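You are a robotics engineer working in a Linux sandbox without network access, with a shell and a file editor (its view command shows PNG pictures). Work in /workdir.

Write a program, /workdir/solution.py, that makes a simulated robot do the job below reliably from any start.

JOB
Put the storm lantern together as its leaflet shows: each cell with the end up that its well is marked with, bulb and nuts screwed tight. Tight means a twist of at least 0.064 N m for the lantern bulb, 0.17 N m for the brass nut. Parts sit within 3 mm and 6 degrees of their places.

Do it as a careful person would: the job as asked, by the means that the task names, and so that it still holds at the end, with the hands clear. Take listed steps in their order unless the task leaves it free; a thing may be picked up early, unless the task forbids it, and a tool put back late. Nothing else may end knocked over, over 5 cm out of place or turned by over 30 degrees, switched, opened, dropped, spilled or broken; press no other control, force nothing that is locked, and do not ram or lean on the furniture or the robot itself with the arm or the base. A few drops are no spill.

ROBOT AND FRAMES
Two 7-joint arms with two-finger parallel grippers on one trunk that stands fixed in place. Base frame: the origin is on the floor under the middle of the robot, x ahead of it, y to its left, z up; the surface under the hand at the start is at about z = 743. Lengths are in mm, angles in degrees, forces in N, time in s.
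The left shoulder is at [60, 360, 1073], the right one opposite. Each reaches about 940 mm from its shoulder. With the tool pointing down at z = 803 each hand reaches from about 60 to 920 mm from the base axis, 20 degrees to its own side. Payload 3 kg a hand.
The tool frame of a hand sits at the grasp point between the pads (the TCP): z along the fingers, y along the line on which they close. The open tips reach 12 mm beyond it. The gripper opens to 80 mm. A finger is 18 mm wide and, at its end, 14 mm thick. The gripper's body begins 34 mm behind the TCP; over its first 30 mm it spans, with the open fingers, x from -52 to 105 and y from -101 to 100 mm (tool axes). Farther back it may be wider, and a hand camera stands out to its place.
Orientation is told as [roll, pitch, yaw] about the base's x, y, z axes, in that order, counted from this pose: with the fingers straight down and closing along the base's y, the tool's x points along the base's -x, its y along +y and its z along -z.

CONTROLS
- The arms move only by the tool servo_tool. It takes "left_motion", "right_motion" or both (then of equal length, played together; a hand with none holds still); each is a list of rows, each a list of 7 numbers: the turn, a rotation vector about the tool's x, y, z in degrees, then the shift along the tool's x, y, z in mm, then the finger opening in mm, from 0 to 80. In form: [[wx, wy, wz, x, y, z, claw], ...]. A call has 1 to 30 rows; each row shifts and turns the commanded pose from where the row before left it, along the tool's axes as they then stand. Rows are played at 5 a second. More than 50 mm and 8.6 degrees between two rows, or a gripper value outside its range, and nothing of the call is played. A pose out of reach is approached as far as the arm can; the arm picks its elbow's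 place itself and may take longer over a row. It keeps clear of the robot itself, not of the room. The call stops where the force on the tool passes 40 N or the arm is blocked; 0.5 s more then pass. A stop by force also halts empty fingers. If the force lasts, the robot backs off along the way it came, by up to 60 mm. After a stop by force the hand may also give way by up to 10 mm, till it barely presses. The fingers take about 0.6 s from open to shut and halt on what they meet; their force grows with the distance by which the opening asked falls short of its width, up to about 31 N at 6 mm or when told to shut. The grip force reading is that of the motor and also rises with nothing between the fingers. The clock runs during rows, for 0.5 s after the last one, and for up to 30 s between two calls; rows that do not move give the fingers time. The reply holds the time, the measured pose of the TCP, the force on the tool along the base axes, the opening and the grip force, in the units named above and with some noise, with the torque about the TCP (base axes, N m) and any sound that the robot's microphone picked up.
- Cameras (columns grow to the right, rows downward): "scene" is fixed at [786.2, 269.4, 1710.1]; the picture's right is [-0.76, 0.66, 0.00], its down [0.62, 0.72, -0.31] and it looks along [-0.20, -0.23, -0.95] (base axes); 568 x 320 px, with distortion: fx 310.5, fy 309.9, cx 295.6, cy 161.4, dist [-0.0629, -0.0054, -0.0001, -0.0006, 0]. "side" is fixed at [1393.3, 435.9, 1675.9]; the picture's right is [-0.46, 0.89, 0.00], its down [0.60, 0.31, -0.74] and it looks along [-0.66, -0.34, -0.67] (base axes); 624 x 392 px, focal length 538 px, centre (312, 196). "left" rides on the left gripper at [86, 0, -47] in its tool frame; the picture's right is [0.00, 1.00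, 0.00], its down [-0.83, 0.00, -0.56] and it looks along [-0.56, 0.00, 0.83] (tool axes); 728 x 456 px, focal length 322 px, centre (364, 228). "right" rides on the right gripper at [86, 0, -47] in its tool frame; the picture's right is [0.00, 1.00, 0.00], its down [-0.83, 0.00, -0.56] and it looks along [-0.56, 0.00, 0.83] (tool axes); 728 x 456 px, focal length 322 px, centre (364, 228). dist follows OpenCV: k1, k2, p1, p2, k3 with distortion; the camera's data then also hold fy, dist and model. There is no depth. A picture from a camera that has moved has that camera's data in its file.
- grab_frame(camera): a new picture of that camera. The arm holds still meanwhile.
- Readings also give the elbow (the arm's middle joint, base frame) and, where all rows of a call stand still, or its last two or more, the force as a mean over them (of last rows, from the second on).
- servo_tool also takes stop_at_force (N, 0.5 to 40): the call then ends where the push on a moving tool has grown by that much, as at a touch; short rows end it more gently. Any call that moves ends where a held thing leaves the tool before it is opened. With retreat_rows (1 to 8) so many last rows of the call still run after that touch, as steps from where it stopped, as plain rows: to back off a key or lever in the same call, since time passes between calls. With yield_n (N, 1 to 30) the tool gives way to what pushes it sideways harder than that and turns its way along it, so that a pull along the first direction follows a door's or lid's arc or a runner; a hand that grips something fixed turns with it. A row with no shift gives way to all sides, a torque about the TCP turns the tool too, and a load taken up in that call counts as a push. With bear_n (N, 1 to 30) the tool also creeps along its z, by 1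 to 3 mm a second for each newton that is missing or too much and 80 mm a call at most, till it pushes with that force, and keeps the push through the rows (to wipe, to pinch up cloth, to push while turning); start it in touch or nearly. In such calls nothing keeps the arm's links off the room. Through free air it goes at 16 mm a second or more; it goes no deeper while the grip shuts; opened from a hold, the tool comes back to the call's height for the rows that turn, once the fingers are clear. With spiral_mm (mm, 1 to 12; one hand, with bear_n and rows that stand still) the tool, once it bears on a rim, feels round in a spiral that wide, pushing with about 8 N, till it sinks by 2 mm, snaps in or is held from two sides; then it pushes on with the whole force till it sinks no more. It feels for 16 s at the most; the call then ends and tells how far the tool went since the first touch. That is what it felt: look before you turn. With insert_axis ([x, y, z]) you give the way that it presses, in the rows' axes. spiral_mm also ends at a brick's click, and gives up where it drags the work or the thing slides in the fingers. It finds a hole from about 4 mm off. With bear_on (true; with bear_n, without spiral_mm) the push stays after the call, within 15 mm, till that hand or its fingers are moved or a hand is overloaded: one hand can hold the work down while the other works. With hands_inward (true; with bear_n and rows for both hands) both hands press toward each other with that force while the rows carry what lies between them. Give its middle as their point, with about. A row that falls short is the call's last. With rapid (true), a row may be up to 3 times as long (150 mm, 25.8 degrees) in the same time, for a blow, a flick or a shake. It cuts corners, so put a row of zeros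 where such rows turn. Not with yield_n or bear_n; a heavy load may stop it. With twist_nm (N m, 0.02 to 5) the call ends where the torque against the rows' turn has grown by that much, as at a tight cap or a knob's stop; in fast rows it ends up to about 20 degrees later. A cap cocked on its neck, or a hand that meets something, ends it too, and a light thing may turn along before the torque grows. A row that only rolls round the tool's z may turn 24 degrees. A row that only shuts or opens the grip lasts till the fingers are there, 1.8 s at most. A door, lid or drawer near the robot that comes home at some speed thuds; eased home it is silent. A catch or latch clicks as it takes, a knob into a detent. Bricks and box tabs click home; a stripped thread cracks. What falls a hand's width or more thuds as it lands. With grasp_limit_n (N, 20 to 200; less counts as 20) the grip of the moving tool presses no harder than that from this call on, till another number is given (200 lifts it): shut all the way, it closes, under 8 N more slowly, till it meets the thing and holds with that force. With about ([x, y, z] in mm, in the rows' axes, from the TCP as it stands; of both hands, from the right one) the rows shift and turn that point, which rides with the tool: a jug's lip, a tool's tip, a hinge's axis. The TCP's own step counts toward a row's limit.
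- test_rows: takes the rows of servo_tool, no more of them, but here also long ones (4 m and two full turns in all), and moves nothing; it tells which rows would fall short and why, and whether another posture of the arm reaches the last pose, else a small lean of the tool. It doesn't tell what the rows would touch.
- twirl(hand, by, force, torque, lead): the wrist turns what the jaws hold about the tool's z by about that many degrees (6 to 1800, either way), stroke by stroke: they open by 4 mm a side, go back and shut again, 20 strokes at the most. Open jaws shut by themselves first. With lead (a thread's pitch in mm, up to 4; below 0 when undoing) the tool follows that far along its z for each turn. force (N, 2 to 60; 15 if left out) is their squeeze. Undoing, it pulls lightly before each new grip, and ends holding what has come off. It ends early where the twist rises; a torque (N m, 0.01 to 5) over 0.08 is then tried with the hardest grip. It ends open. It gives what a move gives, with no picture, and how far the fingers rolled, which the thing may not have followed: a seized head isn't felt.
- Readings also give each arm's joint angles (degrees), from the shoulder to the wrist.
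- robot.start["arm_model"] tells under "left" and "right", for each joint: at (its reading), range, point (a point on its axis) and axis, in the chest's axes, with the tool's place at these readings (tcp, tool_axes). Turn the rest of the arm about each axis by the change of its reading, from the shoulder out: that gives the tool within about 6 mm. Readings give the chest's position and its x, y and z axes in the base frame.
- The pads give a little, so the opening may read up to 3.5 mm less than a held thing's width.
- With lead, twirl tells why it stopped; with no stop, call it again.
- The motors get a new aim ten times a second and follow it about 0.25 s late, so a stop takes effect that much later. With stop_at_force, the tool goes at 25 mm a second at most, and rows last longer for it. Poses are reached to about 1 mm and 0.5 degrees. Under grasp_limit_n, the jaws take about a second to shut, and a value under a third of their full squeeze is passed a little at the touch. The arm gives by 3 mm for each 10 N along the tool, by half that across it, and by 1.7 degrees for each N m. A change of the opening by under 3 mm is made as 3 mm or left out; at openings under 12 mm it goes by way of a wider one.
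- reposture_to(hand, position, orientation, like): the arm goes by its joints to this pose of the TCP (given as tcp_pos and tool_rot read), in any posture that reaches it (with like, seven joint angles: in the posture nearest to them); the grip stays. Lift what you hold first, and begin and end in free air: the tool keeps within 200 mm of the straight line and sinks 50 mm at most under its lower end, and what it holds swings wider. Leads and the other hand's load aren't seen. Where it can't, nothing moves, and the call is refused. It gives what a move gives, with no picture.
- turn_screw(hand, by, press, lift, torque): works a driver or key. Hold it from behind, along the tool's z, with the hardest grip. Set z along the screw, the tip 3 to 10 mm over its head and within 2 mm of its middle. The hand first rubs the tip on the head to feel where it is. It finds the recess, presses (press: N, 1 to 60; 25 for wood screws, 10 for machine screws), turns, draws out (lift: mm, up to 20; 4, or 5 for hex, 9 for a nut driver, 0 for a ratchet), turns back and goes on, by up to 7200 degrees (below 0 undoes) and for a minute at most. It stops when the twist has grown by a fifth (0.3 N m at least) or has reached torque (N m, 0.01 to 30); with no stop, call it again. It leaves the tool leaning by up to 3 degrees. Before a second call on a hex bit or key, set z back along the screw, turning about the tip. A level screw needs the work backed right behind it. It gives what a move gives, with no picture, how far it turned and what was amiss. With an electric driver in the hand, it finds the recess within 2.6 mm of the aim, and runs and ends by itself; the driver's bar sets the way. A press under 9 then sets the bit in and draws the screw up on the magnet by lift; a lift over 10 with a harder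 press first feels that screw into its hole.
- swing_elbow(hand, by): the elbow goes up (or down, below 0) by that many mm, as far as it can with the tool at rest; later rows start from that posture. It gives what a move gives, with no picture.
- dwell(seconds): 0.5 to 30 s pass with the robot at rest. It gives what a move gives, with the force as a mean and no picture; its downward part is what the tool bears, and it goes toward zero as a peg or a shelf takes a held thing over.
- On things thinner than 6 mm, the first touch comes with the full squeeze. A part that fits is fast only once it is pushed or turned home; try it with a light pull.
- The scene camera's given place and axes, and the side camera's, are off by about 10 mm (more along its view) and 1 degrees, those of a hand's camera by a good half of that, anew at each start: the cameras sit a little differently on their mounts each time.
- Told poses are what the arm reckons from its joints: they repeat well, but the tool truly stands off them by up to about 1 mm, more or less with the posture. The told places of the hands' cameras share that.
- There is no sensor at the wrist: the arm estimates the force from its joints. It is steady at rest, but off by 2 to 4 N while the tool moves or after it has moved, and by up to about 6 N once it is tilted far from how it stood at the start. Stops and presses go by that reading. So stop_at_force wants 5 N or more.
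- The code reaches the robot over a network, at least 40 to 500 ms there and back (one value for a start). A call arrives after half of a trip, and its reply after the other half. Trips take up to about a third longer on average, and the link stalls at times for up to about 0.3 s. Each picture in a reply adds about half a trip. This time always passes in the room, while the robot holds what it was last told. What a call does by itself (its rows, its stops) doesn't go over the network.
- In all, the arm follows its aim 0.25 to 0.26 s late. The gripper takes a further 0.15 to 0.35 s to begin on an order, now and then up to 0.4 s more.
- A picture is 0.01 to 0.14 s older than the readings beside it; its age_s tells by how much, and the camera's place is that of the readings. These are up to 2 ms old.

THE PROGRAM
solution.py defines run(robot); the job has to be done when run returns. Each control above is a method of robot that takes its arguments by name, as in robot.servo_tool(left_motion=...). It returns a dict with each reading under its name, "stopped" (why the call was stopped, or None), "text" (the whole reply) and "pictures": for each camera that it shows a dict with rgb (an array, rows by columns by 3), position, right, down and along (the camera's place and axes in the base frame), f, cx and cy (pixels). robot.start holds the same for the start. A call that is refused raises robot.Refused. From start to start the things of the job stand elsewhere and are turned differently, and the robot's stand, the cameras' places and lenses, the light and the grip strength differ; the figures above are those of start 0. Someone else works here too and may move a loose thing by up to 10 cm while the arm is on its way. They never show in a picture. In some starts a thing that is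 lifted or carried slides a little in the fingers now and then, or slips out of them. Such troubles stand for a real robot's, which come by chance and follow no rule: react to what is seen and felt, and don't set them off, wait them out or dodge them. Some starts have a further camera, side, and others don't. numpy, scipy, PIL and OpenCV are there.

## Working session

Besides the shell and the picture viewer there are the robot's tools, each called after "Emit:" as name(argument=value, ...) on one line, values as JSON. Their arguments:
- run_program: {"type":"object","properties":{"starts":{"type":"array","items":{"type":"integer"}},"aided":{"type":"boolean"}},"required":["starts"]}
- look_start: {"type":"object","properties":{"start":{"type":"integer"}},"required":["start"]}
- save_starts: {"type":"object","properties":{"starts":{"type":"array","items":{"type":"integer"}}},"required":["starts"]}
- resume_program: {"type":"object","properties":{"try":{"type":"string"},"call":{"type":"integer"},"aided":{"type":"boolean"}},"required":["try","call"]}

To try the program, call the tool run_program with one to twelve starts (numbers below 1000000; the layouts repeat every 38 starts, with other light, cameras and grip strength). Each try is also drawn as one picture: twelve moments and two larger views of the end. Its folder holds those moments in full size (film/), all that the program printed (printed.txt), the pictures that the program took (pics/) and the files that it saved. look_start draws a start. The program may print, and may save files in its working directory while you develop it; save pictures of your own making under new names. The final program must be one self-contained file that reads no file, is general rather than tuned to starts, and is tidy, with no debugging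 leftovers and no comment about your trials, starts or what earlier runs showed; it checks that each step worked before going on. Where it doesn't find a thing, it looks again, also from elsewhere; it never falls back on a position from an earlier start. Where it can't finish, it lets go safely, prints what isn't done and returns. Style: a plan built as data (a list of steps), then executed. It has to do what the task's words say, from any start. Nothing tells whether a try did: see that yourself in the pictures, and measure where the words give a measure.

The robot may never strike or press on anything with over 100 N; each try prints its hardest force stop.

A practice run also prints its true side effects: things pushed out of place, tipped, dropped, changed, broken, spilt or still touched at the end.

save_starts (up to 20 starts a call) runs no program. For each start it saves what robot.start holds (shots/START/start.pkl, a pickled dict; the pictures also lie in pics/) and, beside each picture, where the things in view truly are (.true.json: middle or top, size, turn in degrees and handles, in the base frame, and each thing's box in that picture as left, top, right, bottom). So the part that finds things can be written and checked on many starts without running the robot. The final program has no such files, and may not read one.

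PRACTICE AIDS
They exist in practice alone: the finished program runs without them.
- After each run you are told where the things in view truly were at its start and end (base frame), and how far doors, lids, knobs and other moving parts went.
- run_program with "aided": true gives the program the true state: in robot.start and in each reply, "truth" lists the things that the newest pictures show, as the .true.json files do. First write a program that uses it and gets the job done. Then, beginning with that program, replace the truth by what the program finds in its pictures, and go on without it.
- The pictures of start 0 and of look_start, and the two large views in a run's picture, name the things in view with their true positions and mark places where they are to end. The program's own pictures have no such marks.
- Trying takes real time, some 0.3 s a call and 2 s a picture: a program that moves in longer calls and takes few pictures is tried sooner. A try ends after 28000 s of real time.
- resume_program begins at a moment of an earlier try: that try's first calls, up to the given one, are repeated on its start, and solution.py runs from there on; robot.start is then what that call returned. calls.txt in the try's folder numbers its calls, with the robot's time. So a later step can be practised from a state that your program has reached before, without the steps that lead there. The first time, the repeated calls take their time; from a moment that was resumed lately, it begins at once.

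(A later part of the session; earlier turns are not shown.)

```bash
cd /workdir/dev; cat p2_parts.py p2_view.py
```

```text
def ears(bottom, top):
    return [body for side in (1, -1) for body in (
        Body([(7.5, bottom), (7.5, top)], sharp=[1], at=(side * 53.5, 0), core=(10, 1.4)),
        Body([(3.3, bottom), (3.3, top)], sharp=[1], at=(side * ROD_X, 0), hollow=True))]


TABLE = 743.0
ROD_X, ROD_TOP, WELL_XY, DECK = 62.0, 172.0, 23.0, 48.0
CORNERS = ((1, 1), (-1, 1), (-1, -1), (1, -1))
BASE = Shape(
    Body([(18.3, 1), (18.3, DECK)], sharp=[1], core=(31.6, 31.6)),
    *[Body([(16.95, 8), (16.95, DECK)], sharp=[1], at=np.multiply(c, WELL_XY), hollow=True) for c in CORNERS],
    *[Body([(2.8, 23), (2.8, 150), (2.95, 151), (2.95, 170.4), (2, ROD_TOP)], sharp=[4], at=(x, 0))
      for x in (ROD_X, -ROD_X)],
    *[Body([(1, 0), (1, 20)], at=(x, 0), core=(9, 8), outlined=False) for x in (60, -60)])
LID = Shape(
    Body([(18.3, 0), (18.3, 25.4)], sharp=[1], core=(31.5, 31.5)), *ears(0, 7.7),
    Body([(25.2, 25.4), (25.2, 29.5)], sharp=[0]), Body([(23.7, 25.4), (23.7, 29.5)], sharp=[0, 1], hollow=True),
    Body([(13.1, 25.4), (13.1, 43.9)], sharp=[0, 1]), Body([(7.2, 30), (7.2, 43.9)], sharp=[1], hollow=True))
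HOOD = Shape(
    Body([(49.9, 6), (49.9, 11), (15, 24)]), *ears(6.5, 10.7),
    Body([(4, 24), (4, 54)], core=(14, 0.1), outlined=False))
CELL = Shape(Body([(16.2, 0), (16.2, 41.2), (16.2, 59.4), (15.6, 60), (12.9, 60.01)], sharp=[1, 4]))
CONE = Shape(
    Body([(21.4, 0), (22, 4.4), (22, 8.6), (16.4, 17.2)], sharp=[3]),
    Body([(13.4, 0.8), (13.4, 17.2)], sharp=[0, 1], hollow=True))
GLOBE = Shape(
    Body([(29.25, 0), (29.25, 76)], sharp=[1]), Body([(26.8, 0), (26.8, 76)], sharp=[0, 1], hollow=True), clear=True)
BULB = Shape(Body([(6.6, 0), (6.6, 12), (10.8, 12.01), (15.1, 16.2), (15.1, 42.2), (12.1, 51), (6.2, 56.1), (1, 57.5)],
                  sharp=[0, 1, 2]))
NUT = Shape(
    Body([(7.7, 0), (7.7, 6.2), (12.1, 6.21), (12.1, 15), (11.2, 16.1)]),
    Body([(2.8, 0), (2.8, 16.1)], sharp=[1], hollow=True))


# Colour tests take the logarithms of red : green, blue : green, and green : the green of the table nearby.

def green(red, blue, light):
    return red < -0.13


def yellow(red, blue, light):
    return (blue < -0.42) & (red > -0.05) & (light > -1)


def navy(red, blue, light):
    return (blue > -0.05) & (red < 0.03)


def white(red, blue, light):
    return (light > 0.1) & (np.abs(red) < 0.15) & (blue > -0.22)


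def shade(red, blue, light):
    return (light < -0.3) & (red > -0.15)


def plain(red, blue, light):
    return (np.abs(light) < 0.45) & (red > -0.15) & (blue > -0.45)


def circle(radius, height):
    return np.array([radius * heading(angle) + height * Z for angle in range(0, 360, 30)])


@dataclass(eq=False)
class Kind:
    """What a sort of part looks like, how it may rest, and where it can be gripped."""
    name: str
    shape: Shape
    count: int
    colours: list
    tilts: tuple = (0,)         # of its axis at rest on the table; the usual one first
    width: float = 0.0          # between the pads
    grips: tuple = ()           # (height of the grasp point, angle of the tool to the part's axis)
    rolls: tuple = range(0, 360, 15)    # of the tool about the part's axis
    round: bool = True
    tippy: bool = False
    least_score: float = 0.45

    def resting(self, tilt):
        """Its pose on a table at the origin."""
        pose = turn(tilt * Y) @ shift(0, 0, -self.shape.height / 2)
        return moved(pose, -apply(pose, self.shape.cloud)[:, 2].min() * Z)


KINDS = {kind.name: kind for kind in (
    Kind('base', BASE, 1, [(green, circle(46, DECK + 0.1))], round=False, width=36, grips=[(DECK + 1, 0)],
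         rolls=(45, 135, 225, 315)),
    Kind('battery lid', LID, 1, [(green, circle(40, 25.5)), (white, circle(10, 44))], round=False, width=26.2,
         rolls=range(0, 360, 5),
         grips=[(43.3, 0), (45, 15), (46, 30), (46, 42)]),
    Kind('hood', HOOD, 1, [(green, circle(40, 15))], round=False, width=8, rolls=(0, 180),
         grips=[(48, 0), (48, 15), (48, 30), (48, 42)]),
    Kind('globe', GLOBE, 1, [], tilts=(0, 90), width=58.5, least_score=0.3,
         grips=[(68, 0), (66, 15), (64, 30), (62, 42), (20, 90), (8, 180)]),
    Kind('cell', CELL, 4, [(yellow, circle(14.5, 60.1)), (yellow, circle(16.3, 45)), (navy, circle(16.3, 22))],
         tilts=(0, 90, 180), width=32.4, tippy=True,
         grips=[(55, 0), (52, 15), (50, 30), (49, 42), (44, 90), (16, 90), (5, 180)]),
    Kind('bulb', BULB, 1, [(white, circle(15.2, 35)), (white, circle(12.3, 51))], tilts=(90,), width=30.2, tippy=True,
         grips=[(47, 0), (22.5, 90), (22.5, 105), (22.5, 120), (22.5, 75)]),
    Kind('reflector cone', CONE, 1, [(shade, circle(7, 1)), (plain, circle(19.5, 13))], tilts=(0, 180), width=44,
         grips=[(13.5, 0), (15, 15), (16, 30), (16, 42), (3, 180)], least_score=0.35),
    Kind('brass nut', NUT, 2, [(yellow, circle(7.5, 16.2)), (yellow, circle(12.2, 11))], tilts=(0, 40, 75, 180),
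         width=24.2, tippy=True, grips=[(18, 0), (16, 15), (16, 30), (16, 42), (11, 90), (4, 180)]))}


@dataclass(eq=False)
class Part:
    kind: Kind
    pose: np.ndarray
    placed: bool = False

    @property
    def thing(self):
        return self.kind.shape, self.pose

    @property
    def cloud(self):
        return apply(self.pose, self.kind.shape.cloud)

    @property
    def middle(self):
        return apply(self.pose, (0, 0, min(self.kind.shape.height, 76) / 2))

    def overlaps(self, other):
        if np.linalg.norm(self.middle - other.middle) > 160:
            return False
        gaps = cKDTree(other.cloud[:, :2]).query(self.cloud[::3, :2])[0]
        return np.mean(gaps < 3) > 0.3

# ---------------------------------------------------------------- pictures

CAMERA = np.array([85.7, 0.0, -47.0])


def nudge(change):
    """Small change of a pose, given as a turn and a shift."""
    return shift(change[3:]) @ turn(change[:3])


class View:
    """A picture from a hand camera."""

    def __init__(self, arm, picture):
        self.arm, self.tool, self.width = arm, arm.tool, arm.width
        self.told = shift(apply(arm.tool, CAMERA))
        self.told[:3, :3] = Rotation.from_matrix(np.array([picture[k] for k in ('right', 'down', 'along')]).T).as_matrix()
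        self.focal, self.centre = picture['f'], np.array([picture['cx'], picture['cy']]) - 0.5
        self.image = cv2.GaussianBlur(np.asarray(picture['rgb'], np.float32), (0, 0), 0.6)
        self.mask_fingers()

    def mask_fingers(self):
        self.free = np.zeros(self.image.shape[:2], np.uint8)
        self.free[4:-4, 4:-4] = 1
        for box in finger_boxes(self.width):
            outline = self.project(apply(self.tool, box_corners(box, 1.0)))
            cv2.fillConvexPoly(self.free, cv2.convexHull(outline.round().astype(np.int32)), 0)

    @property
    def camera(self):
        return self.told @ nudge(self.arm.mount_error)

    def project(self, points, camera=None):
        local = apply(inverse(self.camera if camera is None else camera), points)
        return self.centre + self.focal * local[..., :2] / np.maximum(local[..., 2:], 1)

    def sample(self, pixels):
        grid = pixels.reshape(len(pixels), -1, 2).astype(np.float32)
        return cv2.remap(self.image, grid, None, cv2.INTER_CUBIC, borderMode=cv2.BORDER_REPLICATE).reshape(*pixels.shape[:-1], 3)

    def shows(self, points, others=()):
        """Which of the points are in the picture, behind neither the fingers nor other things."""
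        columns, rows = np.clip(self.project(points).round(), 0, np.array(self.free.shape[::-1]) - 1).astype(int).T
        seen, eye = self.free[rows, columns] > 0, self.camera[:3, 3]
        for shape, pose in others:
            back = inverse(pose)
            seen[seen] = ~shape.hides(apply(back, points[seen]), apply(back, eye))
        return seen

    def match(self, things, reach, others=()):
        """Seek the lines of (shape, pose) pairs within `reach` pixels of where they should show."""
        points, tangents = [], []
        for k, (shape, pose) in enumerate(things):
            own, ways = shape.edges(apply(inverse(pose), self.camera[:3, 3]))
            seen = self.shows(apply(pose, own), [*things[:k], *things[k + 1:], *others])
            points.append(apply(pose, own[seen]))
            tangents.append(ways[seen] @ pose[:3, :3].T)
        points, tangents = np.concatenate(points), np.concatenate(tangents)
        if not len(points):
            return Match(self, points, np.zeros((0, 2)), np.zeros((0, 2)), np.zeros(0))
        pixels = self.project(points)
        along = unit(self.project(points + 0.3 * tangents) - pixels)
        normals = along[:, ::-1] * (1, -1)
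        offsets = np.arange(-reach - 1, reach + 1.01, 0.5)
        lines = pixels[:, None] + offsets[:, None] * normals[:, None]
        colours = sum(self.sample(lines + k * along[:, None]) for k in (-1.2, 0, 1.2)) / 3
        slope = np.linalg.norm(colours[:, 2:] - colours[:, :-2], axis=2)
        before, middle, after = slope[:, :-2], slope[:, 1:-1], slope[:, 2:]
        offsets = offsets[2:-2]
        worth = np.where((middle >= before) & (middle > after), middle / (middle + 12), 0)
        best = np.argmax(worth * np.exp(-0.5 * (offsets / (0.8 * reach)) ** 2), axis=1)
        a, b, c, strength = (values[np.arange(len(best)), best] for values in (before, middle, after, worth))
        found = offsets[best] + 0.25 * np.clip((a - c) / np.minimum(a - 2 * b + c, -1e-6), -1, 1)
        return Match(self, points, normals, pixels + found[:, None] * normals, np.clip(strength * 1.6 - 0.2, 0, 1))


@dataclass
class Match:
    """Points in the room, with the lines in a picture that they should lie on."""
    view: View
    points: np.ndarray
    normals: np.ndarray
    pixels: np.ndarray
    strength: np.ndarray

    def misses(self, motion, camera=None):
        return np.einsum('ij,ij->i', self.view.project(apply(motion, self.points), camera) - self.pixels, self.normals)


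def solve(misses, strength, start, spread, scale):
    """Robust least squares; each unknown is expected within its `spread` of zero."""
    values, free = np.array(start, float), np.flatnonzero(spread)
    for _ in range(4):
        now = misses(values)
        slopes = np.array([misses(values + 0.01 * np.eye(len(values))[k]) - now for k in free]).T / 0.01
        weighted = slopes.T * (strength / (1 + (now / scale) ** 2) ** 2)
        prior = 1 / np.asarray(spread, float)[free] ** 2
        values[free] -= np.linalg.solve(weighted @ slopes + np.diag(prior), weighted @ now + prior * values[free])
    return values


def fit(things, views, pivot, spread, others=(), reach=6):
    """The motion that lays the things' lines onto the pictures, and the share of the lines found.

    `spread` tells how far they may turn about, and shift along, the axes of `pivot`.
    """
    def motion(values):
        return pivot @ nudge(values) @ inverse(pivot)

    def misses(values):
        return np.concatenate([match.misses(motion(values) @ inverse(tried)) for match in matches])
    change = np.zeros(6)
    for within in [r for r in (24, 16, 11, 8, 6, 4, 3, 2) if r <= reach]:
        tried = motion(change)
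        matches = [view.match([(shape, tried @ pose) for shape, pose in things], within, others) for view in views]
        strength = np.concatenate([match.strength for match in matches])
        if len(strength) < 15:
            return np.eye(4), 0.0
        change = solve(misses, strength, change, spread, within / 2.5)
    return motion(change), float(np.mean(np.minimum(2 * strength, 1) * np.exp(-misses(change) ** 2)))
```

```bash
cd /workdir/dev; cat p2_find.py p3_arm.py
```

```text
# ---------------------------------------------------------------- finding things

class Survey:
    """Pictures laid onto level planes over a square of the table."""
    GRID = 2.0

    def __init__(self, views, middle, half):
        self.views, self.corner = views, np.array(middle[:2], float) - half
        self.size = int(2 * half / self.GRID) + 1
        self.levels = {}

    def lines_at(self, height):
        """How strongly, and at which doubled angle, the pictures show a line at each grid point."""
        if height not in self.levels:
            total, count = np.zeros((2, self.size, self.size), np.float32), 0
            ys, xs = np.mgrid[:self.size, :self.size].astype(np.float32) * self.GRID
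            for view in self.views:
                plane = inverse(view.camera) @ shift(self.corner, height)
                local = plane[:3][:, [0, 1, 3]] * (self.GRID, self.GRID, 1)
                lens = np.array([[view.focal, 0, view.centre[0]], [0, view.focal, view.centre[1]], [0, 0, 1]])
                flat, free = (cv2.warpPerspective(image, lens @ local, xs.shape, flags=cv2.INTER_LINEAR | cv2.WARP_INVERSE_MAP)
                              for image in (view.image, view.free))
                eye = (view.camera[:3, 3] - np.r_[self.corner, height]).astype(np.float32)
                steepness = eye[2] ** 2 / ((xs - eye[0]) ** 2 + (ys - eye[1]) ** 2 + eye[2] ** 2)
                ahead = plane[2, 0] * xs + plane[2, 1] * ys + plane[2, 3] > 0
                weight = cv2.erode(free, np.ones((3, 3))) * ahead * np.clip(steepness * 2 - 0.6, 0, 1).astype(np.float32)
                dx, dy = (cv2.Sobel(flat, -1, *order, scale=1 / 8) for order in ((1, 0), (0, 1)))
                xx, yy, xy = (np.einsum('ijk,ijk->ij', a, b) for a, b in ((dx, dx), (dy, dy), (dx, dy)))
                total += np.array([xx - yy, 2 * xy]) * (weight / (xx + yy + 6))
                count = count + weight
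            self.levels[height] = total / (count + 0.25)
        return self.levels[height]

    def candidates(self, shape, rest, yaws, number):
        """The likeliest poses of a shape that lies on the table as `rest` says."""
        points, tangents = shape.edges(apply(inverse(rest), (3, 2, 3000)))
        points, tangents = apply(rest, points), tangents @ rest[:3, :3].T
        low = (np.abs(tangents[:, 2]) < 0.5) & (points[:, 2] < 110)
        points, tangents = points[low], tangents[low]
        heights = (points[:, 2] / 4).round() * 4
        half = int(np.hypot(points[:, 0], points[:, 1]).max() / self.GRID) + 2
        scores = []
        for yaw in yaws:
            columns, rows = (apply(turn(yaw * Z), points)[:, :2] / self.GRID + half).round().astype(int).T
            angles = 2 * (np.arctan2(tangents[:, 1], tangents[:, 0]) + np.radians(yaw + 90))
            score = 0
            for height in np.unique(heights):
                here = heights == height
                for lines, part in zip(self.lines_at(TABLE + height), (np.cos(angles), np.sin(angles))):
                    kernel = np.zeros((2 * half + 1,) * 2, np.float32)
                    np.add.at(kernel, (rows[here], columns[here]), part[here] / len(points))
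                    score = score + cv2.filter2D(lines, -1, kernel, borderType=cv2.BORDER_CONSTANT)
            scores.append(score)
        scores = np.array(scores)
        best = scores.max(axis=0)
        rows, columns = np.nonzero((best == cv2.dilate(best, np.ones((9, 9)))) & (best > 0.08))
        order = np.argsort(-best[rows, columns])[:number]
        return [shift(self.corner + self.GRID * np.array([columns[k], rows[k]]), TABLE)
                @ turn(yaws[scores[:, rows[k], columns[k]].argmax()] * Z) @ rest for k in order]

    def find(self, kind, tilts, number, known):
        """Parts of a kind that rest at one of the tilts and are none of the known ones, the surest first."""
        found = []
        for tilt in tilts:
            yaws = np.arange(0, 180, 6) if not kind.round else np.arange(0, 360, 12) if tilt % 180 else [0]
            for pose in self.candidates(kind.shape, kind.resting(tilt), yaws, number + 4 + len(known)):
                part = Part(kind, pose)
                if not any(part.overlaps(other) for other in known):
                    found.append((rate(part, self.views, known), part))
        parts = []
        for score, part in sorted(found, key=lambda pair: -pair[0]):
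            part.score = score
            if score > kind.least_score and not any(part.overlaps(other) for other in [*known, *parts]):
                parts.append(part)
        return parts[:number]


def best_views(views, part, others):
    """The nearest pictures of the part, all from the same camera."""
    probes = part.cloud[::max(1, len(part.cloud) // 40)]

    def worth(view):
        ray = view.camera[:3, 3] - part.middle
        return view.shows(probes, others).mean() ** 2 * ray[2] / (ray @ ray)
    ranked = sorted(((worth(view), view) for view in views), key=lambda pair: -pair[0])
    top, first = ranked[0]
    return [view for value, view in ranked if view.arm is first.arm and value >= top / 2][:3]


def rate(part, views, known):
    """Fit a part that rests on the table to the pictures; returns how sure it is that it is there."""
    others = [other.thing for other in known if np.linalg.norm(other.middle - part.middle) < 250]
    views = best_views(views, part, others)
    tilt = 6 if part.kind.tippy else 0.2
    motion, score = fit([part.thing], views, shift(part.middle), (tilt, tilt, 6, 4, 4, 1), others)
    part.pose = motion @ part.pose
    return score * min(1.0, 0.3 + 1.4 * colour_share(part, views, others))


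def colour_share(part, views, others):
    """Share of the part's telltale spots that show in the colour they should have."""
    hits = []
    for view in views:
        round_it = np.array([np.r_[part.middle[:2], TABLE] + 50 * heading(a) for a in range(0, 360, 20)])
        ground = np.median(view.sample(view.project(round_it))[:, 1]) + 3
        for test, spots in part.kind.colours:
            spots = apply(part.pose, spots)
            spots = spots[view.shows(spots, [part.thing, *others])]
            if len(spots):
                red, green, blue = np.log(np.maximum(view.sample(view.project(spots)), 0) + 3).T
                hits += list(test(red - green, blue - green, green - np.log(ground)))
    return float(np.mean(hits)) if hits else 1.0


def sight_base(view, middle, half, yaws):
    """The base as one picture shows it, allowing for a camera that sits askew; None if it is not there."""
    survey, best, least = Survey([view], middle, half), None, 0.6
    for lift in (0, 12, -12, 24, -24):
        for guess in survey.candidates(BASE, shift(0, 0, lift), yaws, 2):
            for pose in (guess, guess @ turn(90 * Z)):
                motion, score = fit([(BASE, pose)], [view], view.camera, (0.7, 0.7, 2, 6, 6, 10), reach=8)
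                if score > least and colour_share(Part(KINDS['base'], motion @ pose), [view], ()) > 0.3:
                    best, least = motion @ pose, score
        if least > 0.7:
            break
    return best


def calibrate(arm, base, views):
    """Work out from pictures of the base how the camera truly sits on its mount.

    Returns the base's pose as this arm reckons it, and the share of the base's lines that agree.
    """
    def misses(values):
        pose, error = base @ nudge(values[:6]), nudge(values[6:])
        return np.concatenate([match.misses(pose @ inverse(seen), match.view.told @ error) for seen, match in sights])
    sights = []
    for view in views:
        seen = sight_base(view, base[:3, 3], 100, bearing(base[:3, 0]) + np.array([-3, 0, 3]))
        if seen is not None:
            seen = seen if seen[:3, 0] @ base[:3, 0] > 0 else seen @ turn(180 * Z)
            if angle_between(seen[:3, 0], base[:3, 0]) < 10:
                sights.append((seen, view.match([(BASE, seen)], 2)))
    if len(sights) < 4:
        return base, 0.0
    strength = np.concatenate([match.strength for _, match in sights])
    values = np.zeros(12)
    for scale in (100, 10, 3, 1, 0.8):
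        values = solve(misses, strength, values, (0.05, 0.05, 10, 20, 20, 2, 1, 1, 1, 6, 6, 10), scale)
    arm.mount_error = values[6:]
    for view in views:
        view.mask_fingers()
    return base @ nudge(values[:6]), float(np.mean(np.abs(misses(values))[strength > 0.3] < 1))

# ---------------------------------------------------------------- arms

OPEN = 80.0
FINGER_REACH = 12.0
HAND_BOXES = [((-21, -102, -112), (21, 102, -34)),    # body
              ((-52, -16, -83), (-21, 16, -46)),      # box on its back
              ((21, -5, -100), (80, 5, -72)),         # camera stalk
              ((75, -13, -83), (111, 13, -47)),       # camera
              ((-26, -60, -112), (26, 60, -72)),      # shoulder of the body
              ((-32, -32, -112), (32, 32, -88))]      # flange


def finger_boxes(opening):
    boxes = []
    for side in (1, -1):
        for half_x, inner, outer, back, front in ((9, 0, 14.5, -8, FINGER_REACH), (10.5, 8, 26, -34, -8)):
            ys = sorted([side * (opening / 2 + inner), side * (opening / 2 + outer)])
            boxes.append(((-half_x, ys[0], back), (half_x, ys[1], front)))
    return boxes


def hand_gap(tool, boxes, points):
    """Least distance, up to 40 mm, from the hand's boxes and its wrist to any of the points."""
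    local = apply(inverse(tool), points)
    low, high = np.array(HAND_BOXES + boxes, float).transpose(1, 0, 2)
    local = local[(local[:, 2] < high[:, 2].max() + 40) & (np.abs(local[:, :2]) < 150).all(axis=1)]
    if not len(local):
        return 40.0
    outside = np.maximum(np.maximum(low[:, None] - local, local - high[:, None]), 0)
    gap = np.sqrt(np.einsum('bij,bij->bi', outside, outside).min())
    wrist = np.hypot(np.maximum(np.hypot(local[:, 0], local[:, 1]) - 45, 0), np.maximum(local[:, 2] + 110, 0))
    return float(min(gap, wrist.min(), 40.0))


def box_corners(box, margin=0.0):
    ends = np.add(box, [[-margin], [margin]])
    return np.array([(x, y, z) for x in ends[:, 0] for y in ends[:, 1] for z in ends[:, 2]])


def hand_corners(tool, boxes):
    return apply(tool, np.concatenate([box_corners(box) for box in HAND_BOXES + boxes]))


def hand_shape(opening):
    return Shape(*[Body([(0.5, low[2]), (0.5, high[2])], at=np.add(low, high)[:2] / 2,
                        core=np.subtract(high, low)[:2] / 2) for low, high in HAND_BOXES + finger_boxes(opening)])


def segment_gap(a, b, points):
    along = np.clip((points - a) @ (b - a) / ((b - a) @ (b - a)), 0, 1)
    return float(np.linalg.norm(points - a - along[:, None] * (b - a), axis=1).min())


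class Trouble(Exception):
    """A step did not work out; the message says what was seen or felt."""


class Arm:
    """One arm: its kinematics, its moves and its camera."""

    def __init__(self, robot, side):
        self.robot, self.side = robot, side
        model = robot.start['arm_model'][side]
        chest = np.eye(4)
        chest[:3, :3] = np.array(robot.start['chest axes']).T
        chest[:3, 3] = robot.start['chest position']
        self.rest_joints = np.array(model['at'], float)
        self.limits = np.array(model['range'], float)
        self.points = apply(chest, model['point'])
        self.axes = unit(np.array(model['axis']) @ chest[:3, :3].T)
        self.rest_tool = shift(apply(chest, model['tcp']))
        self.rest_tool[:3, :3] = Rotation.from_matrix(chest[:3, :3] @ np.array(model['tool_axes']).T).as_matrix()
        self.roll_sign = np.sign(self.axes[6] @ self.rest_tool[:3, 2])
        self.shoulder = self.points[0]
        self.mount_error = np.zeros(6)
        self.opening = OPEN
        self.held = None        # the part in the fingers
        self.hold = None        # its pose in the tool frame
        self.take(robot.start)
        self.aim = self.tool

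    # -- readings

    def take(self, reply):
        self.reply = reply
        self.tool = shift(reply[self.side + '_tcp_pos'])
        angles = Rotation.from_euler('xyz', reply[self.side + '_tool_rot'], degrees=True)
        self.tool[:3, :3] = angles.as_matrix() @ np.diag([-1.0, 1.0, -1.0])
        self.joints = np.array(reply[self.side + '_joint angles'], float)
        self.width = reply[self.side + '_grip_width']
        self.force = np.array(reply[self.side + '_contact_force'], float)
        self.torque = np.array(reply[self.side + '_wrist_torque'], float)
        if self.held:
            self.held.pose = self.tool @ self.hold

    def boxes(self):
        """The fingers, and what they hold, as boxes in the tool frame."""
        if not self.held:
            return finger_boxes(self.opening)
        cloud = apply(self.hold, self.held.kind.shape.cloud)
        return finger_boxes(self.width) + [(cloud.min(axis=0), cloud.max(axis=0))]

    def look(self):
        picture = self.robot.grab_frame(camera=self.side)['pictures'][self.side]
        return View(self, picture)

    # -- kinematics

    def forward(self, joints):
        chain, points, axes = np.eye(4), [], []
        for point, axis, angle in zip(self.points, self.axes, joints - self.rest_joints):
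            points.append(chain[:3, :3] @ point + chain[:3, 3])
            axes.append(chain[:3, :3] @ axis)
            joint = turn(axis * angle)
            joint[:3, 3] = point - joint[:3, :3] @ point
            chain = chain @ joint
        return chain @ self.rest_tool, np.array(points), np.array(axes)

    def posture(self, tool):
        """Joint angles that reach the pose with the elbow up and room to spare, or None."""
        if np.linalg.norm(tool[:3, 3] - 207 * tool[:3, 2] - self.shoulder) > 805:
            return None
        first = self.axes[0][2] * bearing(tool[:3, 3] - 207 * tool[:3, 2] - self.shoulder)
        joints = np.array([first, 15, 0, 110, 0, 60, 0.0])
        joints[6] = self.roll_sign * bearing((inverse(self.forward(joints)[0]) @ tool)[:3, 0])
        for _ in range(30):
            now, points, axes = self.forward(joints)
            error = np.r_[(tool[:3, 3] - now[:3, 3]) / 300, now[:3, :3] @ np.radians(turn_between(now, tool))]
            if np.linalg.norm(error) < 0.002:
                break
            jacobian = np.r_[np.cross(axes, now[:3, 3] - points).T / 300, axes.T]
            jacobian[:, 2] = 0
            step = np.degrees(jacobian.T @ np.linalg.solve(jacobian @ jacobian.T + 1e-3 * np.eye(6), error))
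            joints = joints + step * min(1, 30 / np.abs(step).max())
            joints[3] = max(joints[3], 31)
        else:
            return None
        middle = self.limits[6].mean()
        joints[6] = middle + wrap(joints[6] - middle)
        return joints if self.joint_room(joints) > 2 else None

    def joint_room(self, joints):
        return float(np.minimum(joints - self.limits[:, 0], self.limits[:, 1] - joints).min())

    def link_gap(self, joints, points):
        """Least distance from the forearm and the wrist to any of the points."""
        tool, at, _ = self.forward(joints)
        wrist_end = tool[:3, 3] - 207 * tool[:3, 2]
        return min(segment_gap(at[3], at[4], points) - 65, segment_gap(at[4], wrist_end, points) - 58)

    # -- moves

    def rows(self, way, step, swing):
        rows, pose = [], self.aim
        for goal in way:
            rotation, offset = turn_between(pose, goal), goal[:3, 3] - pose[:3, 3]
            count = max(1, int(np.ceil(max(np.linalg.norm(offset) / step, np.linalg.norm(rotation) / swing))))
            for _ in range(count):
                along = pose[:3, :3].T @ offset / count
                rows.append([float(v) for v in (*rotation / count, *along, self.opening)])
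                pose = pose @ shift(along) @ turn(rotation / count)
        return rows

    def play(self, rows, **options):
        """Send rows; returns why they were stopped, or None."""
        for first in range(0, len(rows), 30):
            self.take(self.robot.servo_tool(**{self.side + '_motion': rows[first:first + 30]}, **options))
            if self.reply['stopped']:
                break
        return self.reply['stopped']

    def follow(self, way, step=40.0, swing=8.0, **options):
        """Go through the poses in straight lines; returns why it was stopped, or None."""
        rows = self.rows(way, step, swing)
        stopped = self.play(rows + [[0.0] * 6 + [self.opening]], **options)
        self.aim = way[-1]
        if stopped or distance(self.aim, self.tool) > 0.9 or np.linalg.norm(turn_between(self.aim, self.tool)) > 0.7:
            self.aim = self.tool
        return stopped

    def move(self, *way, step=40.0):
        """A move through free air, which has to arrive."""
        for _ in range(3):
            stopped = self.follow(way, step)
            if stopped:
                raise Trouble(f'the {self.side} arm {stopped}')
            if distance(self.tool, way[-1]) < 0.9 and np.linalg.norm(turn_between(self.tool, way[-1])) < 0.7:
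                return
            way = way[-1:]
        if distance(self.tool, way[-1]) > 3:
            raise Trouble(f'the {self.side} arm falls short of its goal')

    def crossing(self, start, goal):
        """Poses from start to goal that roll the wrist the way its joint allows."""
        joints = self.posture(goal)
        if joints is None:
            raise Trouble(f'the {self.side} arm cannot reach its goal')
        roll_a, roll_b = self.roll_sign * self.joints[6], self.roll_sign * joints[6]
        a, b = start @ turn(-roll_a * Z), goal @ turn(-roll_b * Z)
        swing = turn_between(a, b)

        def between(s):
            pose = a @ turn(s * swing) @ turn((roll_a + s * (roll_b - roll_a)) * Z)
            return moved(pose, s * (goal[:3, 3] - start[:3, 3]))
        total = sum(np.linalg.norm(turn_between(between(s), between(s + 0.1))) for s in np.arange(10) / 10)
        count = max(1, int(np.ceil(max(total / 7.6, distance(start, goal) / 39))))
        return [between((k + 1) / count) for k in range(count)]

    def grip(self, opening, **options):
        self.opening = float(np.clip(opening, 0, OPEN))
        self.play([[0.0] * 6 + [self.opening]], **options)
```

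```bash
cd /workdir/dev; cat p4_bench.py p5_plan.py
```

```text
# ---------------------------------------------------------------- the bench

SURVEY_SPOTS = [(330, 130), (560, 130), (790, 130), (790, -60), (560, -60), (330, -60), (480, -230), (760, -230)]
GAZE = unit((-0.56, 0.0, 0.83))
LOOKOUT = 105.0         # from a grasp back to where the part is looked at first


class Bench:
    """What is known of the things on the table, and how to get about among them."""

    def __init__(self, robot):
        self.robot = robot
        self.arms = [Arm(robot, 'left'), Arm(robot, 'right')]
        self.base = None
        self.parts = []
        self.border = None

    def other(self, arm):
        return self.arms[1 - self.arms.index(arm)]

    def standing(self, *but):
        """The base and the parts that are not in a hand."""
        skipped = [*but, *(arm.held for arm in self.arms)]
        return [part for part in [self.base, *self.parts] if part and part not in skipped]

    def obstacles(self, *but):
        return np.concatenate([part.cloud for part in self.standing(*but)] + [np.zeros((1, 3))])

    def near(self, point, *but):
        return [part.thing for part in self.standing(*but) if np.linalg.norm(part.middle - point) < 250]

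    def move_base(self, motion):
        for part in self.standing():
            if part.placed:
                part.pose = motion @ part.pose

    # -- room to move

    def overhang(self, corners):
        """How deep the corners reach into the unknown: a slope that rises round the place where the parts lie."""
        if self.border is None:
            return 0.0
        outside = (corners[:, :2] @ self.border[:, :2].T + self.border[:, 2]).max(axis=1)
        return float(max(0, (np.minimum(1.7 * (outside - 30), 280) + TABLE - corners[:, 2]).max()))

    def clear(self, arm, tool, points, room):
        boxes = arm.boxes()
        corners = hand_corners(tool, boxes)
        if corners[:, 2].min() < TABLE + room or hand_gap(tool, boxes, points) < room:
            return False
        joints = arm.posture(tool)
        return joints is not None and arm.link_gap(joints, points) > room / 2

    def travel(self, arm, goal):
        """Go up, across above whatever stands between, and down to the goal."""
        points, start = self.obstacles(), arm.aim
        ends = max(self.overhang(hand_corners(pose, arm.boxes())) for pose in (start, goal))
        for height in np.arange(min(start[2, 3], goal[2, 3]), 1200, 20):
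            a, b = (at_height(pose, max(height, pose[2, 3])) for pose in (start, goal))
            if arm.posture(b) is None:
                break
            way = arm.crossing(a, b)
            if all(self.clear(arm, pose, points, 16) and self.overhang(hand_corners(pose, arm.boxes())) <= ends
                   for pose in [a, *way]):
                return arm.move(a, *way, goal)
        raise Trouble(f'no clear way for the {arm.side} arm')

    def rest_pose(self, arm):
        return shift(380, np.sign(arm.shoulder[1]) * 330, 1180) @ downward(0)

    def park(self, arm):
        if distance(arm.tool, self.rest_pose(arm)) > 10:
            self.travel(arm, self.rest_pose(arm))

    def go(self, arm, goal):
        """Travel with the other arm out of the way."""
        self.park(self.other(arm))
        self.travel(arm, goal)

    # -- looking

    def viewpoint(self, arm, target, yaw, lean, reach, floor):
        """A pose with the target in the middle of the picture and the whole hand above `floor`, or None."""
        outward = bearing(target - arm.shoulder)
        for extra in (0, 12, 24, 36, 48):
            pose = turn(-extra * heading(outward + 90)) @ downward(yaw, lean)
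            pose = moved(pose, target - apply(pose, CAMERA + reach * GAZE))
            gaze = pose[:3, :3] @ GAZE
            pose = moved(pose, gaze / gaze[2] * max(0, floor - hand_corners(pose, arm.boxes())[:, 2].min()))
            if gaze[2] < -0.5 and arm.posture(pose) is not None and arm.posture(moved(pose, 40 * Z)) is not None:
                return pose
        return None

    def look_down(self, arm, spot, yaw=0.0):
        """A wide picture of the table round a spot, if the arm can take one."""
        pose = self.viewpoint(arm, np.r_[spot[:2], TABLE], yaw, -30, 300, TABLE + 270)
        if pose is None:
            return []
        self.go(arm, pose)
        return [arm.look()]

    def set_up_camera(self, arm, views):
        """Look at the base from all round and learn from it how the camera sits."""
        side, target = np.sign(arm.shoulder[1]), apply(self.base.pose, (0, 0, 57))
        outward, views = bearing(target - arm.shoulder), list(views)
        for stations in (((85, 0, 240), (40, 10, 250), (0, -25, 250), (-45, 0, 330), (-95, 0, 240)),
                         ((-70, -15, 280), (-20, 5, 260), (20, -10, 300), (65, -15, 280))):
            for yaw, lean, reach in stations:
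                pose = self.viewpoint(arm, target, outward + side * yaw, lean, reach, TABLE + ROD_TOP + 25)
                if pose is not None:
                    self.go(arm, pose)
                    views.append(arm.look())
            pose, agreement = calibrate(arm, self.base.pose, views)
            if agreement > 0.75:
                self.base.pose = pose
                return views
        raise Trouble(f'the {arm.side} camera does not show the base clearly')

    def survey(self):
        """Find the base, set up both cameras on it, and find every part."""
        views = []
        for arm in self.arms:
            mine = []
            for spot in SURVEY_SPOTS[:5] if arm.side == 'left' else SURVEY_SPOTS[3:]:
                mine += self.look_down(arm, spot)
                seen = None if self.base or not mine else sight_base(mine[-1], spot, 260, np.arange(0, 90, 6))
                if seen is not None:
                    self.base = Part(KINDS['base'], shift(seen[:2, 3], TABLE) @ turn(bearing(seen[:3, 0]) * Z), True)
            if not self.base:
                raise Trouble('the base is not in sight')
            views += self.set_up_camera(arm, mine)
        survey = Survey(views, (580, -50), 440)
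        for kind in list(KINDS.values())[1:]:
            found = survey.find(kind, kind.tilts[:1], kind.count, self.standing())
            if len(found) < kind.count or min(part.score for part in found) < 0.72:
                found = survey.find(kind, kind.tilts, kind.count, self.standing())
            self.parts += found
        hull = ConvexHull(self.obstacles()[:-1, :2])
        self.border = hull.equations
        self.marks = [self.read_mark(corner, views) for corner in CORNERS]
        return views

    def read_mark(self, corner, views):
        """+1 or -1: the sign printed beside the well in that corner."""
        spots = np.array([(0, 3), (0, -3), (3, 0), (-3, 0), (4, 4), (-4, -4), (4, -4), (-4, 4)])
        spots = apply(self.base.pose, np.c_[spots + np.multiply(corner, 40), np.full(len(spots), DECK)])
        upright = level = 0.0
        for view in views:
            if np.linalg.norm(view.camera[:3, 3] - spots[0]) < 330 and view.shows(spots, [self.base.thing]).all():
                light = view.sample(view.project(spots))[:, 0]
                light = light - np.median(light[4:])
                upright, level = upright + light[:2].mean(), level + light[2:4].mean()
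        DEBUG('mark', corner, upright, level)
        return 1 if upright > 0.55 * level else -1


# ---------------------------------------------------------------- choosing grips

DROPS = (0, 2, 4, 6, 9, 12, 15, 18, 21, 24)


@dataclass
class Grasp:
    arm: Arm
    hold: np.ndarray            # the part's pose in the tool frame
    opening: float
    cost: float


@dataclass
class Route:
    """How a part gets into the hand that puts it in: straight, or by way of the other hand or the table."""
    part: Part
    grasp: Grasp
    cost: float
    take: np.ndarray = None     # the other hand's hold
    lay: np.ndarray = None      # where the part is put down to be taken anew


def levelled(pose):
    """The pose of a round part, spun so that its y axis is level."""
    return pose @ turn(bearing(-pose[2, :2] if np.hypot(*pose[2, :2]) > 0.03 else pose[0, :2]) * Z)


def hold_at(height, pitch, roll=0.0):
    return inverse(shift(0, 0, height) @ turn(roll * Z) @ turn((180 + pitch) * Y))


def strain(arm, tool, joints):
    """Cost of a posture near the end of the arm's reach or of a joint's range."""
    stretch = np.linalg.norm(tool[:3, 3] - 207 * tool[:3, 2] - arm.shoulder)
    return 0.004 * stretch + 0.12 * max(0, stretch - 755) + 0.25 * max(0, 30 - arm.joint_room(joints))


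class Planner:
    """Chooses grips and tool poses that keep the hands clear of everything else."""

    def __init__(self, bench):
        self.bench = bench

    def grasps(self, arm, part, grips):
        """Ways for the arm to take the part where it lies, the best first."""
        points, own, found = self.bench.obstacles(part), part.cloud, []
        close = points[np.linalg.norm(points - part.middle, axis=1) < 260]
        pose = levelled(part.pose) if part.kind.round else part.pose
        for height, pitch in grips:
            for roll in part.kind.rolls:
                for signed in {pitch, -pitch % 360}:
                    tool = pose @ inverse(hold_at(height, signed, roll))
                    grasp = self.rate_grasp(arm, part, tool, points, close, own)
                    if grasp:
                        found.append(grasp)
        return sorted(found, key=lambda grasp: grasp.cost)

    def rate_grasp(self, arm, part, tool, points, close, own):
        lean = angle_between(tool[:3, 2], -Z)
        if lean > 50 or abs(tool[2, 1]) > 0.3:
            return None
        opening = min(OPEN, part.kind.width + (10 if part is self.bench.base else 16))
        sink = max(0, TABLE + 1.5 - hand_corners(tool, finger_boxes(opening))[:, 2].min())
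        tool = tool @ shift(0, 0, sink / tool[2, 2])
        joints = arm.posture(tool) if sink < 6 else None
        if joints is None or hand_gap(tool, finger_boxes(opening), own) < 0.8:
            return None
        way = [tool, tool @ shift(0, 0, -30), tool @ shift(0, 0, -65), tool @ shift(0, 0, -LOOKOUT),
               moved(tool, 50 * Z), moved(tool @ shift(0, 0, -LOOKOUT), 60 * Z)]
        gap = min(hand_gap(pose, finger_boxes(opening), close) for pose in way)
        if gap < 6:
            opening -= 8
            gap = min(hand_gap(pose, finger_boxes(opening), close) for pose in way) - 1
        if gap < 1.5 or arm.link_gap(joints, points) < 10 or arm.posture(at_height(tool, TABLE + 240)) is None:
            return None
        sight = segment_gap(apply(way[1], CAMERA), part.middle, close) if len(close) else 40
        cost = (0.15 * lean + max(0, 14 - gap) + 0.4 * max(0, 20 - sight) + strain(arm, tool, joints)
                + 0.2 * self.bench.overhang(hand_corners(tool, finger_boxes(opening))))
        return Grasp(arm, inverse(tool) @ part.pose, opening, cost)

    def seating(self, arm, kind, hold, seat, drops=DROPS):
        """(cost, spin about the seat's axis, height above the seat to let go at), or None."""
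        points = self.bench.obstacles()
        points = points[(np.linalg.norm(points[:, :2] - seat[:2, 3], axis=1) < 170) & (points[:, 2] > TABLE + DECK - 4)]
        tall = points[:, 2] > self.bench.base.pose[2, 3] + DECK + 2
        rods = tall & (np.abs(apply(inverse(self.bench.base.pose), points)[:, 0]) > ROD_X - 3.5)
        boxes, best = finger_boxes(kind.width + 7), None
        over = max(40, TABLE + ROD_TOP + 25 - apply(seat, kind.shape.cloud)[:, 2].min())
        for spin in range(0, 360, 5 if kind.round else 180):
            tool = seat @ turn(spin * Z) @ inverse(hold)
            joints = arm.posture(tool)
            if joints is None or arm.posture(moved(tool, over * Z)) is None:
                continue
            room = min(hand_gap(moved(tool, rise * Z), boxes, points[rods]) for rise in range(drops[-1], 130, 25))
            for drop in drops[::-1]:
                pose = moved(tool, drop * Z)
                room = min(room, hand_gap(pose, boxes, points[rods]))
                if room < 3.5 or hand_gap(pose, boxes, points[~rods]) < 1.3:
                    break
                cost = 0.3 * drop + max(0, 11 - room) + strain(arm, tool, joints)
                if best is None or cost < best[0]:
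                    best = cost, spin, drop
        return best

    def meeting(self, giver, give, take, width):
        """Tool poses (giver's, taker's) for passing a part from one hold to the other, or None."""
        taker, best = self.bench.other(giver), None
        hand, boxes = hand_shape(width + 16).cloud, finger_boxes(width + 16)
        middle = (giver.shoulder + taker.shoulder) / 2 + (440, 0, 70)
        for spin in range(0, 360, 90):
            between = take @ turn(spin * Z) @ inverse(give)
            room = min(hand_gap(pose, boxes, hand) for pose in (between, inverse(between)))
            if room < 1.5:
                continue
            for swing in (90, 65):
                for roll in range(0, 360, 30):
                    pose = shift(middle) @ turn(-np.sign(taker.shoulder[1]) * swing * Z) @ turn(90 * Y) @ turn(roll * Z)
                    pair = (giver, pose @ between), (taker, pose)
                    postures = [arm.posture(tool) for arm, tool in pair]
                    if any(joints is None for joints in postures):
                        continue
                    cost = sum(strain(arm, tool, joints) + 0.02 * abs(joints[6] - arm.limits[6].mean())
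                               + 3 * max(0, tool[2, 2]) for (arm, tool), joints in zip(pair, postures))
                    cost += 0.5 * max(0, 8 - room) + 4 * abs(between[1, 1])
                    if best is None or cost < best[0]:
                        best = cost, pose @ between, pose
        return best and best[1:]

    def route(self, part, seat, flipped=False):
        """The cheapest way to get the part into a hand that can seat it, without putting it down, or None."""
        kind, routes = part.kind, []
        upright = next(grip for grip in kind.grips if grip[1] == (180 if flipped else 0))
        for arm in self.bench.arms:
            if not kind.round:
                for grasp in self.grasps(arm, part, [upright]):
                    seating = self.seating(arm, kind, grasp.hold, seat, DROPS[:1])
                    if seating:
                        routes.append(Route(part, grasp, grasp.cost + seating[0]))
                continue
            seating = self.seating(arm, kind, hold_at(*upright), seat)
            if not seating:
                continue
            routes += [Route(part, grasp, grasp.cost + seating[0]) for grasp in self.grasps(arm, part, [upright])[:1]]
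            if (part.pose[2, 2] < 0.5) != flipped or abs(part.pose[2, 2]) < 0.5:
                giver, tried = self.bench.other(arm), []
                for grasp in self.grasps(giver, part, [grip for grip in kind.grips if grip != upright]):
                    sort = np.round(inverse(grasp.hold)[2, [0, 2, 3]] * (5, 5, 0.2)).tolist()
                    if sort not in tried:
                        tried.append(sort)
                        if self.meeting(giver, grasp.hold, hold_at(*upright), kind.width):
                            routes.append(Route(part, grasp, grasp.cost + seating[0] + 15, take=hold_at(*upright)))
                            break
        return min(routes, key=lambda route: route.cost, default=None)

    def spots(self, part):
        """Free places on the table for a part, the handiest first."""
        bench, radius = self.bench, np.hypot(*(part.cloud - part.middle)[:, :2].T).max()
        points = bench.obstacles(part)[:-1, :2]
        grid = np.mgrid[200:950:20, -450:350:20].reshape(2, -1).T
        inside = -(grid @ bench.border[:, :2].T + bench.border[:, 2]).max(axis=1) - radius
        room = cKDTree(points).query(grid)[0] - radius
        reach = np.sort([np.linalg.norm(grid - arm.shoulder[:2], axis=1) for arm in bench.arms], axis=0)
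        cost = (0.5 * np.maximum(0, 50 - room) + 0.3 * np.maximum(0, 25 - inside) + 0.2 * np.maximum(0, reach[0] - 730)
                + 0.1 * np.maximum(0, reach[1] - 740) + 0.01 * np.linalg.norm(grid - part.middle[:2], axis=1))
        order = [k for k in np.argsort(cost) if room[k] > 12 and inside[k] > 0]
        chosen = []
        for spot in grid[order]:
            if all(np.linalg.norm(spot - other) > 45 for other in chosen):
                chosen.append(spot)
        return chosen[:8]

    def lay_down(self, arm, part, hold, seat, flipped):
        """A pose on the table from which the part, held like this, can go on to its seat; or None."""
        was, points = part.pose, self.bench.obstacles(part)
        try:
            for spot in self.spots(part):
                options = []
                for tilt in part.kind.tilts:
                    for yaw in range(0, 360, 30):
                        for spin in range(0, 360, 90) if tilt % 180 else [0]:
                            part.pose = shift(spot, TABLE) @ turn(yaw * Z) @ part.kind.resting(tilt) @ turn(spin * Z)
                            grasp = self.rate_grasp(arm, part, part.pose @ inverse(hold), points, points, part.cloud)
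                            options += [(grasp.cost, part.pose)] if grasp else []
                    if options:
                        break
                for _, part.pose in sorted(options, key=lambda option: option[0])[:3]:
                    if self.route(part, seat, flipped):
                        return part.pose
        finally:
            part.pose = was
        return None

    def detour(self, part, seat, flipped):
        """A route by way of the table, for a part that cannot be taken from where it lies to its seat."""
        grasps = [grasp for arm in self.bench.arms for grasp in self.grasps(arm, part, part.kind.grips)[:2]]
        for grasp in sorted(grasps, key=lambda grasp: grasp.cost):
            lay = self.lay_down(grasp.arm, part, grasp.hold, seat, flipped)
            if lay is not None:
                return Route(part, grasp, grasp.cost + 40, lay=lay)
        return None

    def nearer_base(self):
        """A pose for the base that brings both rods within an arm's easy reach, or None if they are."""
        base = self.bench.base

        def stretch(pose):
            rods = apply(pose, [(ROD_X, 0, 0), (-ROD_X, 0, 0), (0, 35, 0), (0, -35, 0)])[:, :2]
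            return min(np.linalg.norm(rods - arm.shoulder[:2], axis=1).max() for arm in self.bench.arms)
        if stretch(base.pose) < 790:
            return None
        others = cKDTree(self.bench.obstacles(base)[:, :2])
        options = [moved(base.pose, far * heading(way)) @ turn(yaw * Z)
                   for far in (25, 35, 44) for way in range(0, 360, 10) for yaw in (-24, -12, 0, 12, 24)]
        outline = base.kind.shape.cloud[::7]
        return min(options, key=lambda pose: max(stretch(pose), 770)
                   + 3 * max(0, 12 - others.query(apply(pose, outline)[:, :2])[0].min()))
```

```bash
cd /workdir/dev; cat dbg.py t_survey.py mock.py ds.py L.py; cat /tmp/t8.py; ls ../runs ../start0/pics
```

```text
import pickle as _pk, time as _tm, os as _os
_VIEWS=[]
def DEBUG(*a):
    print(*[np.round(x,2) if isinstance(x,(float,np.ndarray,np.floating)) else x for x in a])
_look=Arm.look
def look(self):
    pic=self.robot.grab_frame(camera=self.side)['pictures'][self.side]
    v=View(self,pic)
    _VIEWS.append(dict(side=self.side,tool=self.tool.copy(),width=self.width,pic={k:pic[k] for k in pic if k!='rgb'},t=self.reply['t'],mount=self.mount_error.copy(),
        held=self.held and (self.held.kind.name,self.hold.copy()),tag=TAG[0],parts=_B and [(p.kind.name,p.pose.copy(),p.placed) for p in _B[0].standing()]))
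    v.n=len(_VIEWS)-1
    return v
Arm.look=look
TAG=['']; _B=[]
def SAVE():
    _pk.dump(_VIEWS,open('views.pkl','wb'))
def STATE(b,name):
    _pk.dump(dict(t=max(a.reply['t'] for a in b.arms),base=b.base.pose,parts=[(p.kind.name,p.pose,p.placed) for p in b.parts],border=b.border,marks=b.marks,mount=[a.mount_error for a in b.arms]),open(name+'.pkl','wb'))
def RESTORE(b,f):
    d=_pk.load(open(f,'rb')); b.base=Part(KINDS['base'],d['base'],True); b.parts=[Part(KINDS[n],p,pl) for n,p,pl in d['parts']]; b.border=d['border']; b.marks=d['marks']
    for a,m in zip(b.arms,d['mount']): a.mount_error=m
def P(p): return '[%.1f %.1f %.1f|t%.1f y%.1f]'%(*p[:3,3],angle_between(p[:3,2],Z),bearing(p[:3,0]))
def run(robot):
    b=Bench(robot); _B.append(b)
    try:
        t=_tm.process_time()
        b.survey(); STATE(b,'s0')
        print('t',b.arms[1].reply['t'],'cpu',_tm.process_time()-t,b.marks,P(b.base.pose))
        for p in b.parts: print(p.kind.name,P(p.pose),'%.2f'%p.score)
        a=b.arms[1]
        for k in range(4):
            b.go(a,shift(500+40*k,-60*(k%2),1020)@downward(30*k)); p0=a.tool[:3,3].copy()
            c0=np.array(robot.grab_frame(camera='right')['pictures']['right']['position'])
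            a.take(robot.dwell(seconds=0.5)); p1=a.tool[:3,3].copy()
            c1=np.array(robot.grab_frame(camera='right')['pictures']['right']['position'])
            a.take(robot.dwell(seconds=2)); 
            DEBUG('settle',p0-a.aim[:3,3],p1-p0,a.tool[:3,3]-p1,c1-c0,c1-apply(a.tool,CAMERA))
        print(_os.path.exists('/workdir/dev/cal.pkl'),_os.getcwd())
    finally: SAVE()
exec(open('/workdir/dev/L.py').read())
def DEBUG(*a): pass
for _f in ('p4_bench','p5_plan'): exec(compile(open(f'/workdir/dev/{_f}.py').read(),_f,'exec'),globals())
class Rob: pass
def bench(s):
    r=Rob(); r.start=pickle.load(open(f'/workdir/shots/{s}/start.pkl','rb')); b=Bench(r)
    for t in truth(s):
        n=[k for k in KINDS if t['name'] in (k,'lantern '+k)]
        if not n: continue
        k=KINDS[n[0]]
        if n[0]=='base': b.base=Part(k,tpose(t),True)
        elif n[0]=='bulb': b.parts.append(Part(k,shift(t['centre'][:2],743)@turn(t['yaw']*Z)@k.resting(90)))
        else: b.parts.append(Part(k,shift(t['centre'][:2],743)@turn(t['yaw']*Z)))
    b.border=ConvexHull(b.obstacles()[:-1,:2]).equations
    return b
import pickle,glob,json,numpy as np
def starts(): return sorted(glob.glob('/workdir/runs/00[78]_start*/views.pkl'),key=lambda f:int(f.split('start')[1].split('/')[0]))
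def truth(s):
    T={}
    for f in glob.glob(f'/workdir/shots/{s%38}/pics/*.true.json'):
        for t in json.load(open(f))['things']: T[(t['name'],tuple(t['centre']))]=t
    return list(T.values())
import sys,pickle,time; sys.path.insert(0,'/workdir'); sys.path.insert(0,'/workdir/dev')
from ds import *
from mont import mont
for _f in ('p0_head','p1_geom','p2_shapes','p2_parts','p2_view','p2_find','p3_arm'):
    exec(compile(open(f'/workdir/dev/{_f}.py').read(),_f,'exec'),globals())
np.set_printoptions(precision=2,suppress=True,linewidth=170)
class FA:
    def __init__(s,side): s.side=side; s.mount_error=np.zeros(6)
def loadviews(f):
    arms={s:FA(s) for s in ('left','right')}; out=[]
    for d in pickle.load(open(f,'rb')):
        a=arms[d['side']]; a.tool=d['tool']; a.width=d['width']
        v=View(a,d['pic']); v.tag=d.get('tag'); v.raw=d['pic']['rgb']; v.joints=d.get('joints'); v.d=d; out.append(v)
    return arms,out
def sno(f): return int(f.split('start')[1].split('/')[0])
def tpose(t):
    return shift(t['centre'][:2],t['foot_top_z'][0])@turn(t['yaw']*Z)
def draw(v,items,centre=None,half=100,scale=3,gamma=.7,others=()):
    if centre is None: centre=apply(items[0][1],[0,0,min(items[0][0].height/2,40)])
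    u=v.project(np.array([centre]))[0].round().astype(int)
    M=np.array([[scale,0,-(u[0]-half)*scale],[0,scale,-(u[1]-half)*scale]],float)
    im=cv2.warpAffine((255*(v.raw[...,::-1]/255.)**gamma).astype(np.uint8),M,(int(2*half*scale),)*2,flags=cv2.INTER_CUBIC)
    for sh,po in items:
        p,_=sh.edges(apply(inverse(po),v.camera[:3,3])); P=apply(po,p); P=P[v.shows(P,others)]
        for q in v.project(P)@M[:,:2].T+M[:,2]: cv2.circle(im,tuple((q*16).round().astype(int)),14,(0,0,255),-1,cv2.LINE_AA,4)
    return im
def calviews(f):
    arms,V=loadviews(f); C=pickle.load(open('/workdir/dev/cal.pkl','rb'))
    for s,a in arms.items(): a.mount_error,a.base=C[sno(f),s]
    for v in V: v.mask_fingers()
    return arms,V
exec(open('/workdir/dev/mock.py').read())
for s in map(int,sys.argv[1:]):
    b=bench(s); pl=Planner(b); t=time.time(); o=[]
    steps=[('cell',shift(23,23,8),0),('cell',shift(-23,-23,8),0),('cell',shift(-23,23,69)@turn(180*X),1),('cell',shift(23,-23,69)@turn(180*X),1),('battery lid',shift(0,0,48),0),('reflector cone',shift(0,0,73.4),0),('bulb',shift(0,0,80),0),('globe',shift(0,0,73.4),0),('hood',shift(0,0,143.4),0),('brass nut',shift(62,0,168),0),('brass nut',shift(-62,0,168),0)]
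    nb=pl.nearer_base()
    if nb is not None:
        g=[g.cost for a in b.arms for g in pl.grasps(a,b.base,b.base.kind.grips)]; o.append('base %s %s'%((nb-b.base.pose)[:2,3],np.round(g))); b.base.pose=nb
    for n,seat,fl in steps:
        seat=b.base.pose@seat; ps=[p for p in b.parts if p.kind.name==n and not p.placed]
        rs=[r for r in (pl.route(p,seat,fl) for p in ps) if r]
        if not rs:
            for p in ps:
                r=pl.detour(p,seat,fl)
                if r: o.append('via %s %s'%(r.grasp.arm.side[0],r.lay[:2,3])); p.pose=r.lay; rs=[pl.route(p,seat,fl)]; break
        if rs:
            r=min(rs,key=lambda r:r.cost); p=r.part; arm=r.grasp.arm if r.take is None else b.other(r.grasp.arm)
            st=pl.seating(arm,p.kind,r.grasp.hold if r.take is None else r.take,seat)
            o.append('%s %s%s c%.0f d%d'%(n.split()[-1],r.grasp.arm.side[0],'H' if r.take is not None else '',r.cost,st[2]))
        else: p=ps[0]; o.append(n.split()[-1]+' NONE')
        p.pose=seat; p.placed=True
    print(s,'%.0fs'%(time.time()-t),' | '.join(o),flush=True)
../runs:
003_start0
004_start0
005_start0
006_start0
007_start0
007_start34
008_start1
008_start12
008_start16
008_start2
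008_start23
008_start25
008_start27
008_start31
008_start4
008_start5
008_start7
008_start9
009_start0
009_start34

../start0/pics:
000_left.json
000_left.png
000_right.json
000_right.png
000_scene.json
000_scene.png
000_side.json
000_side.png
```

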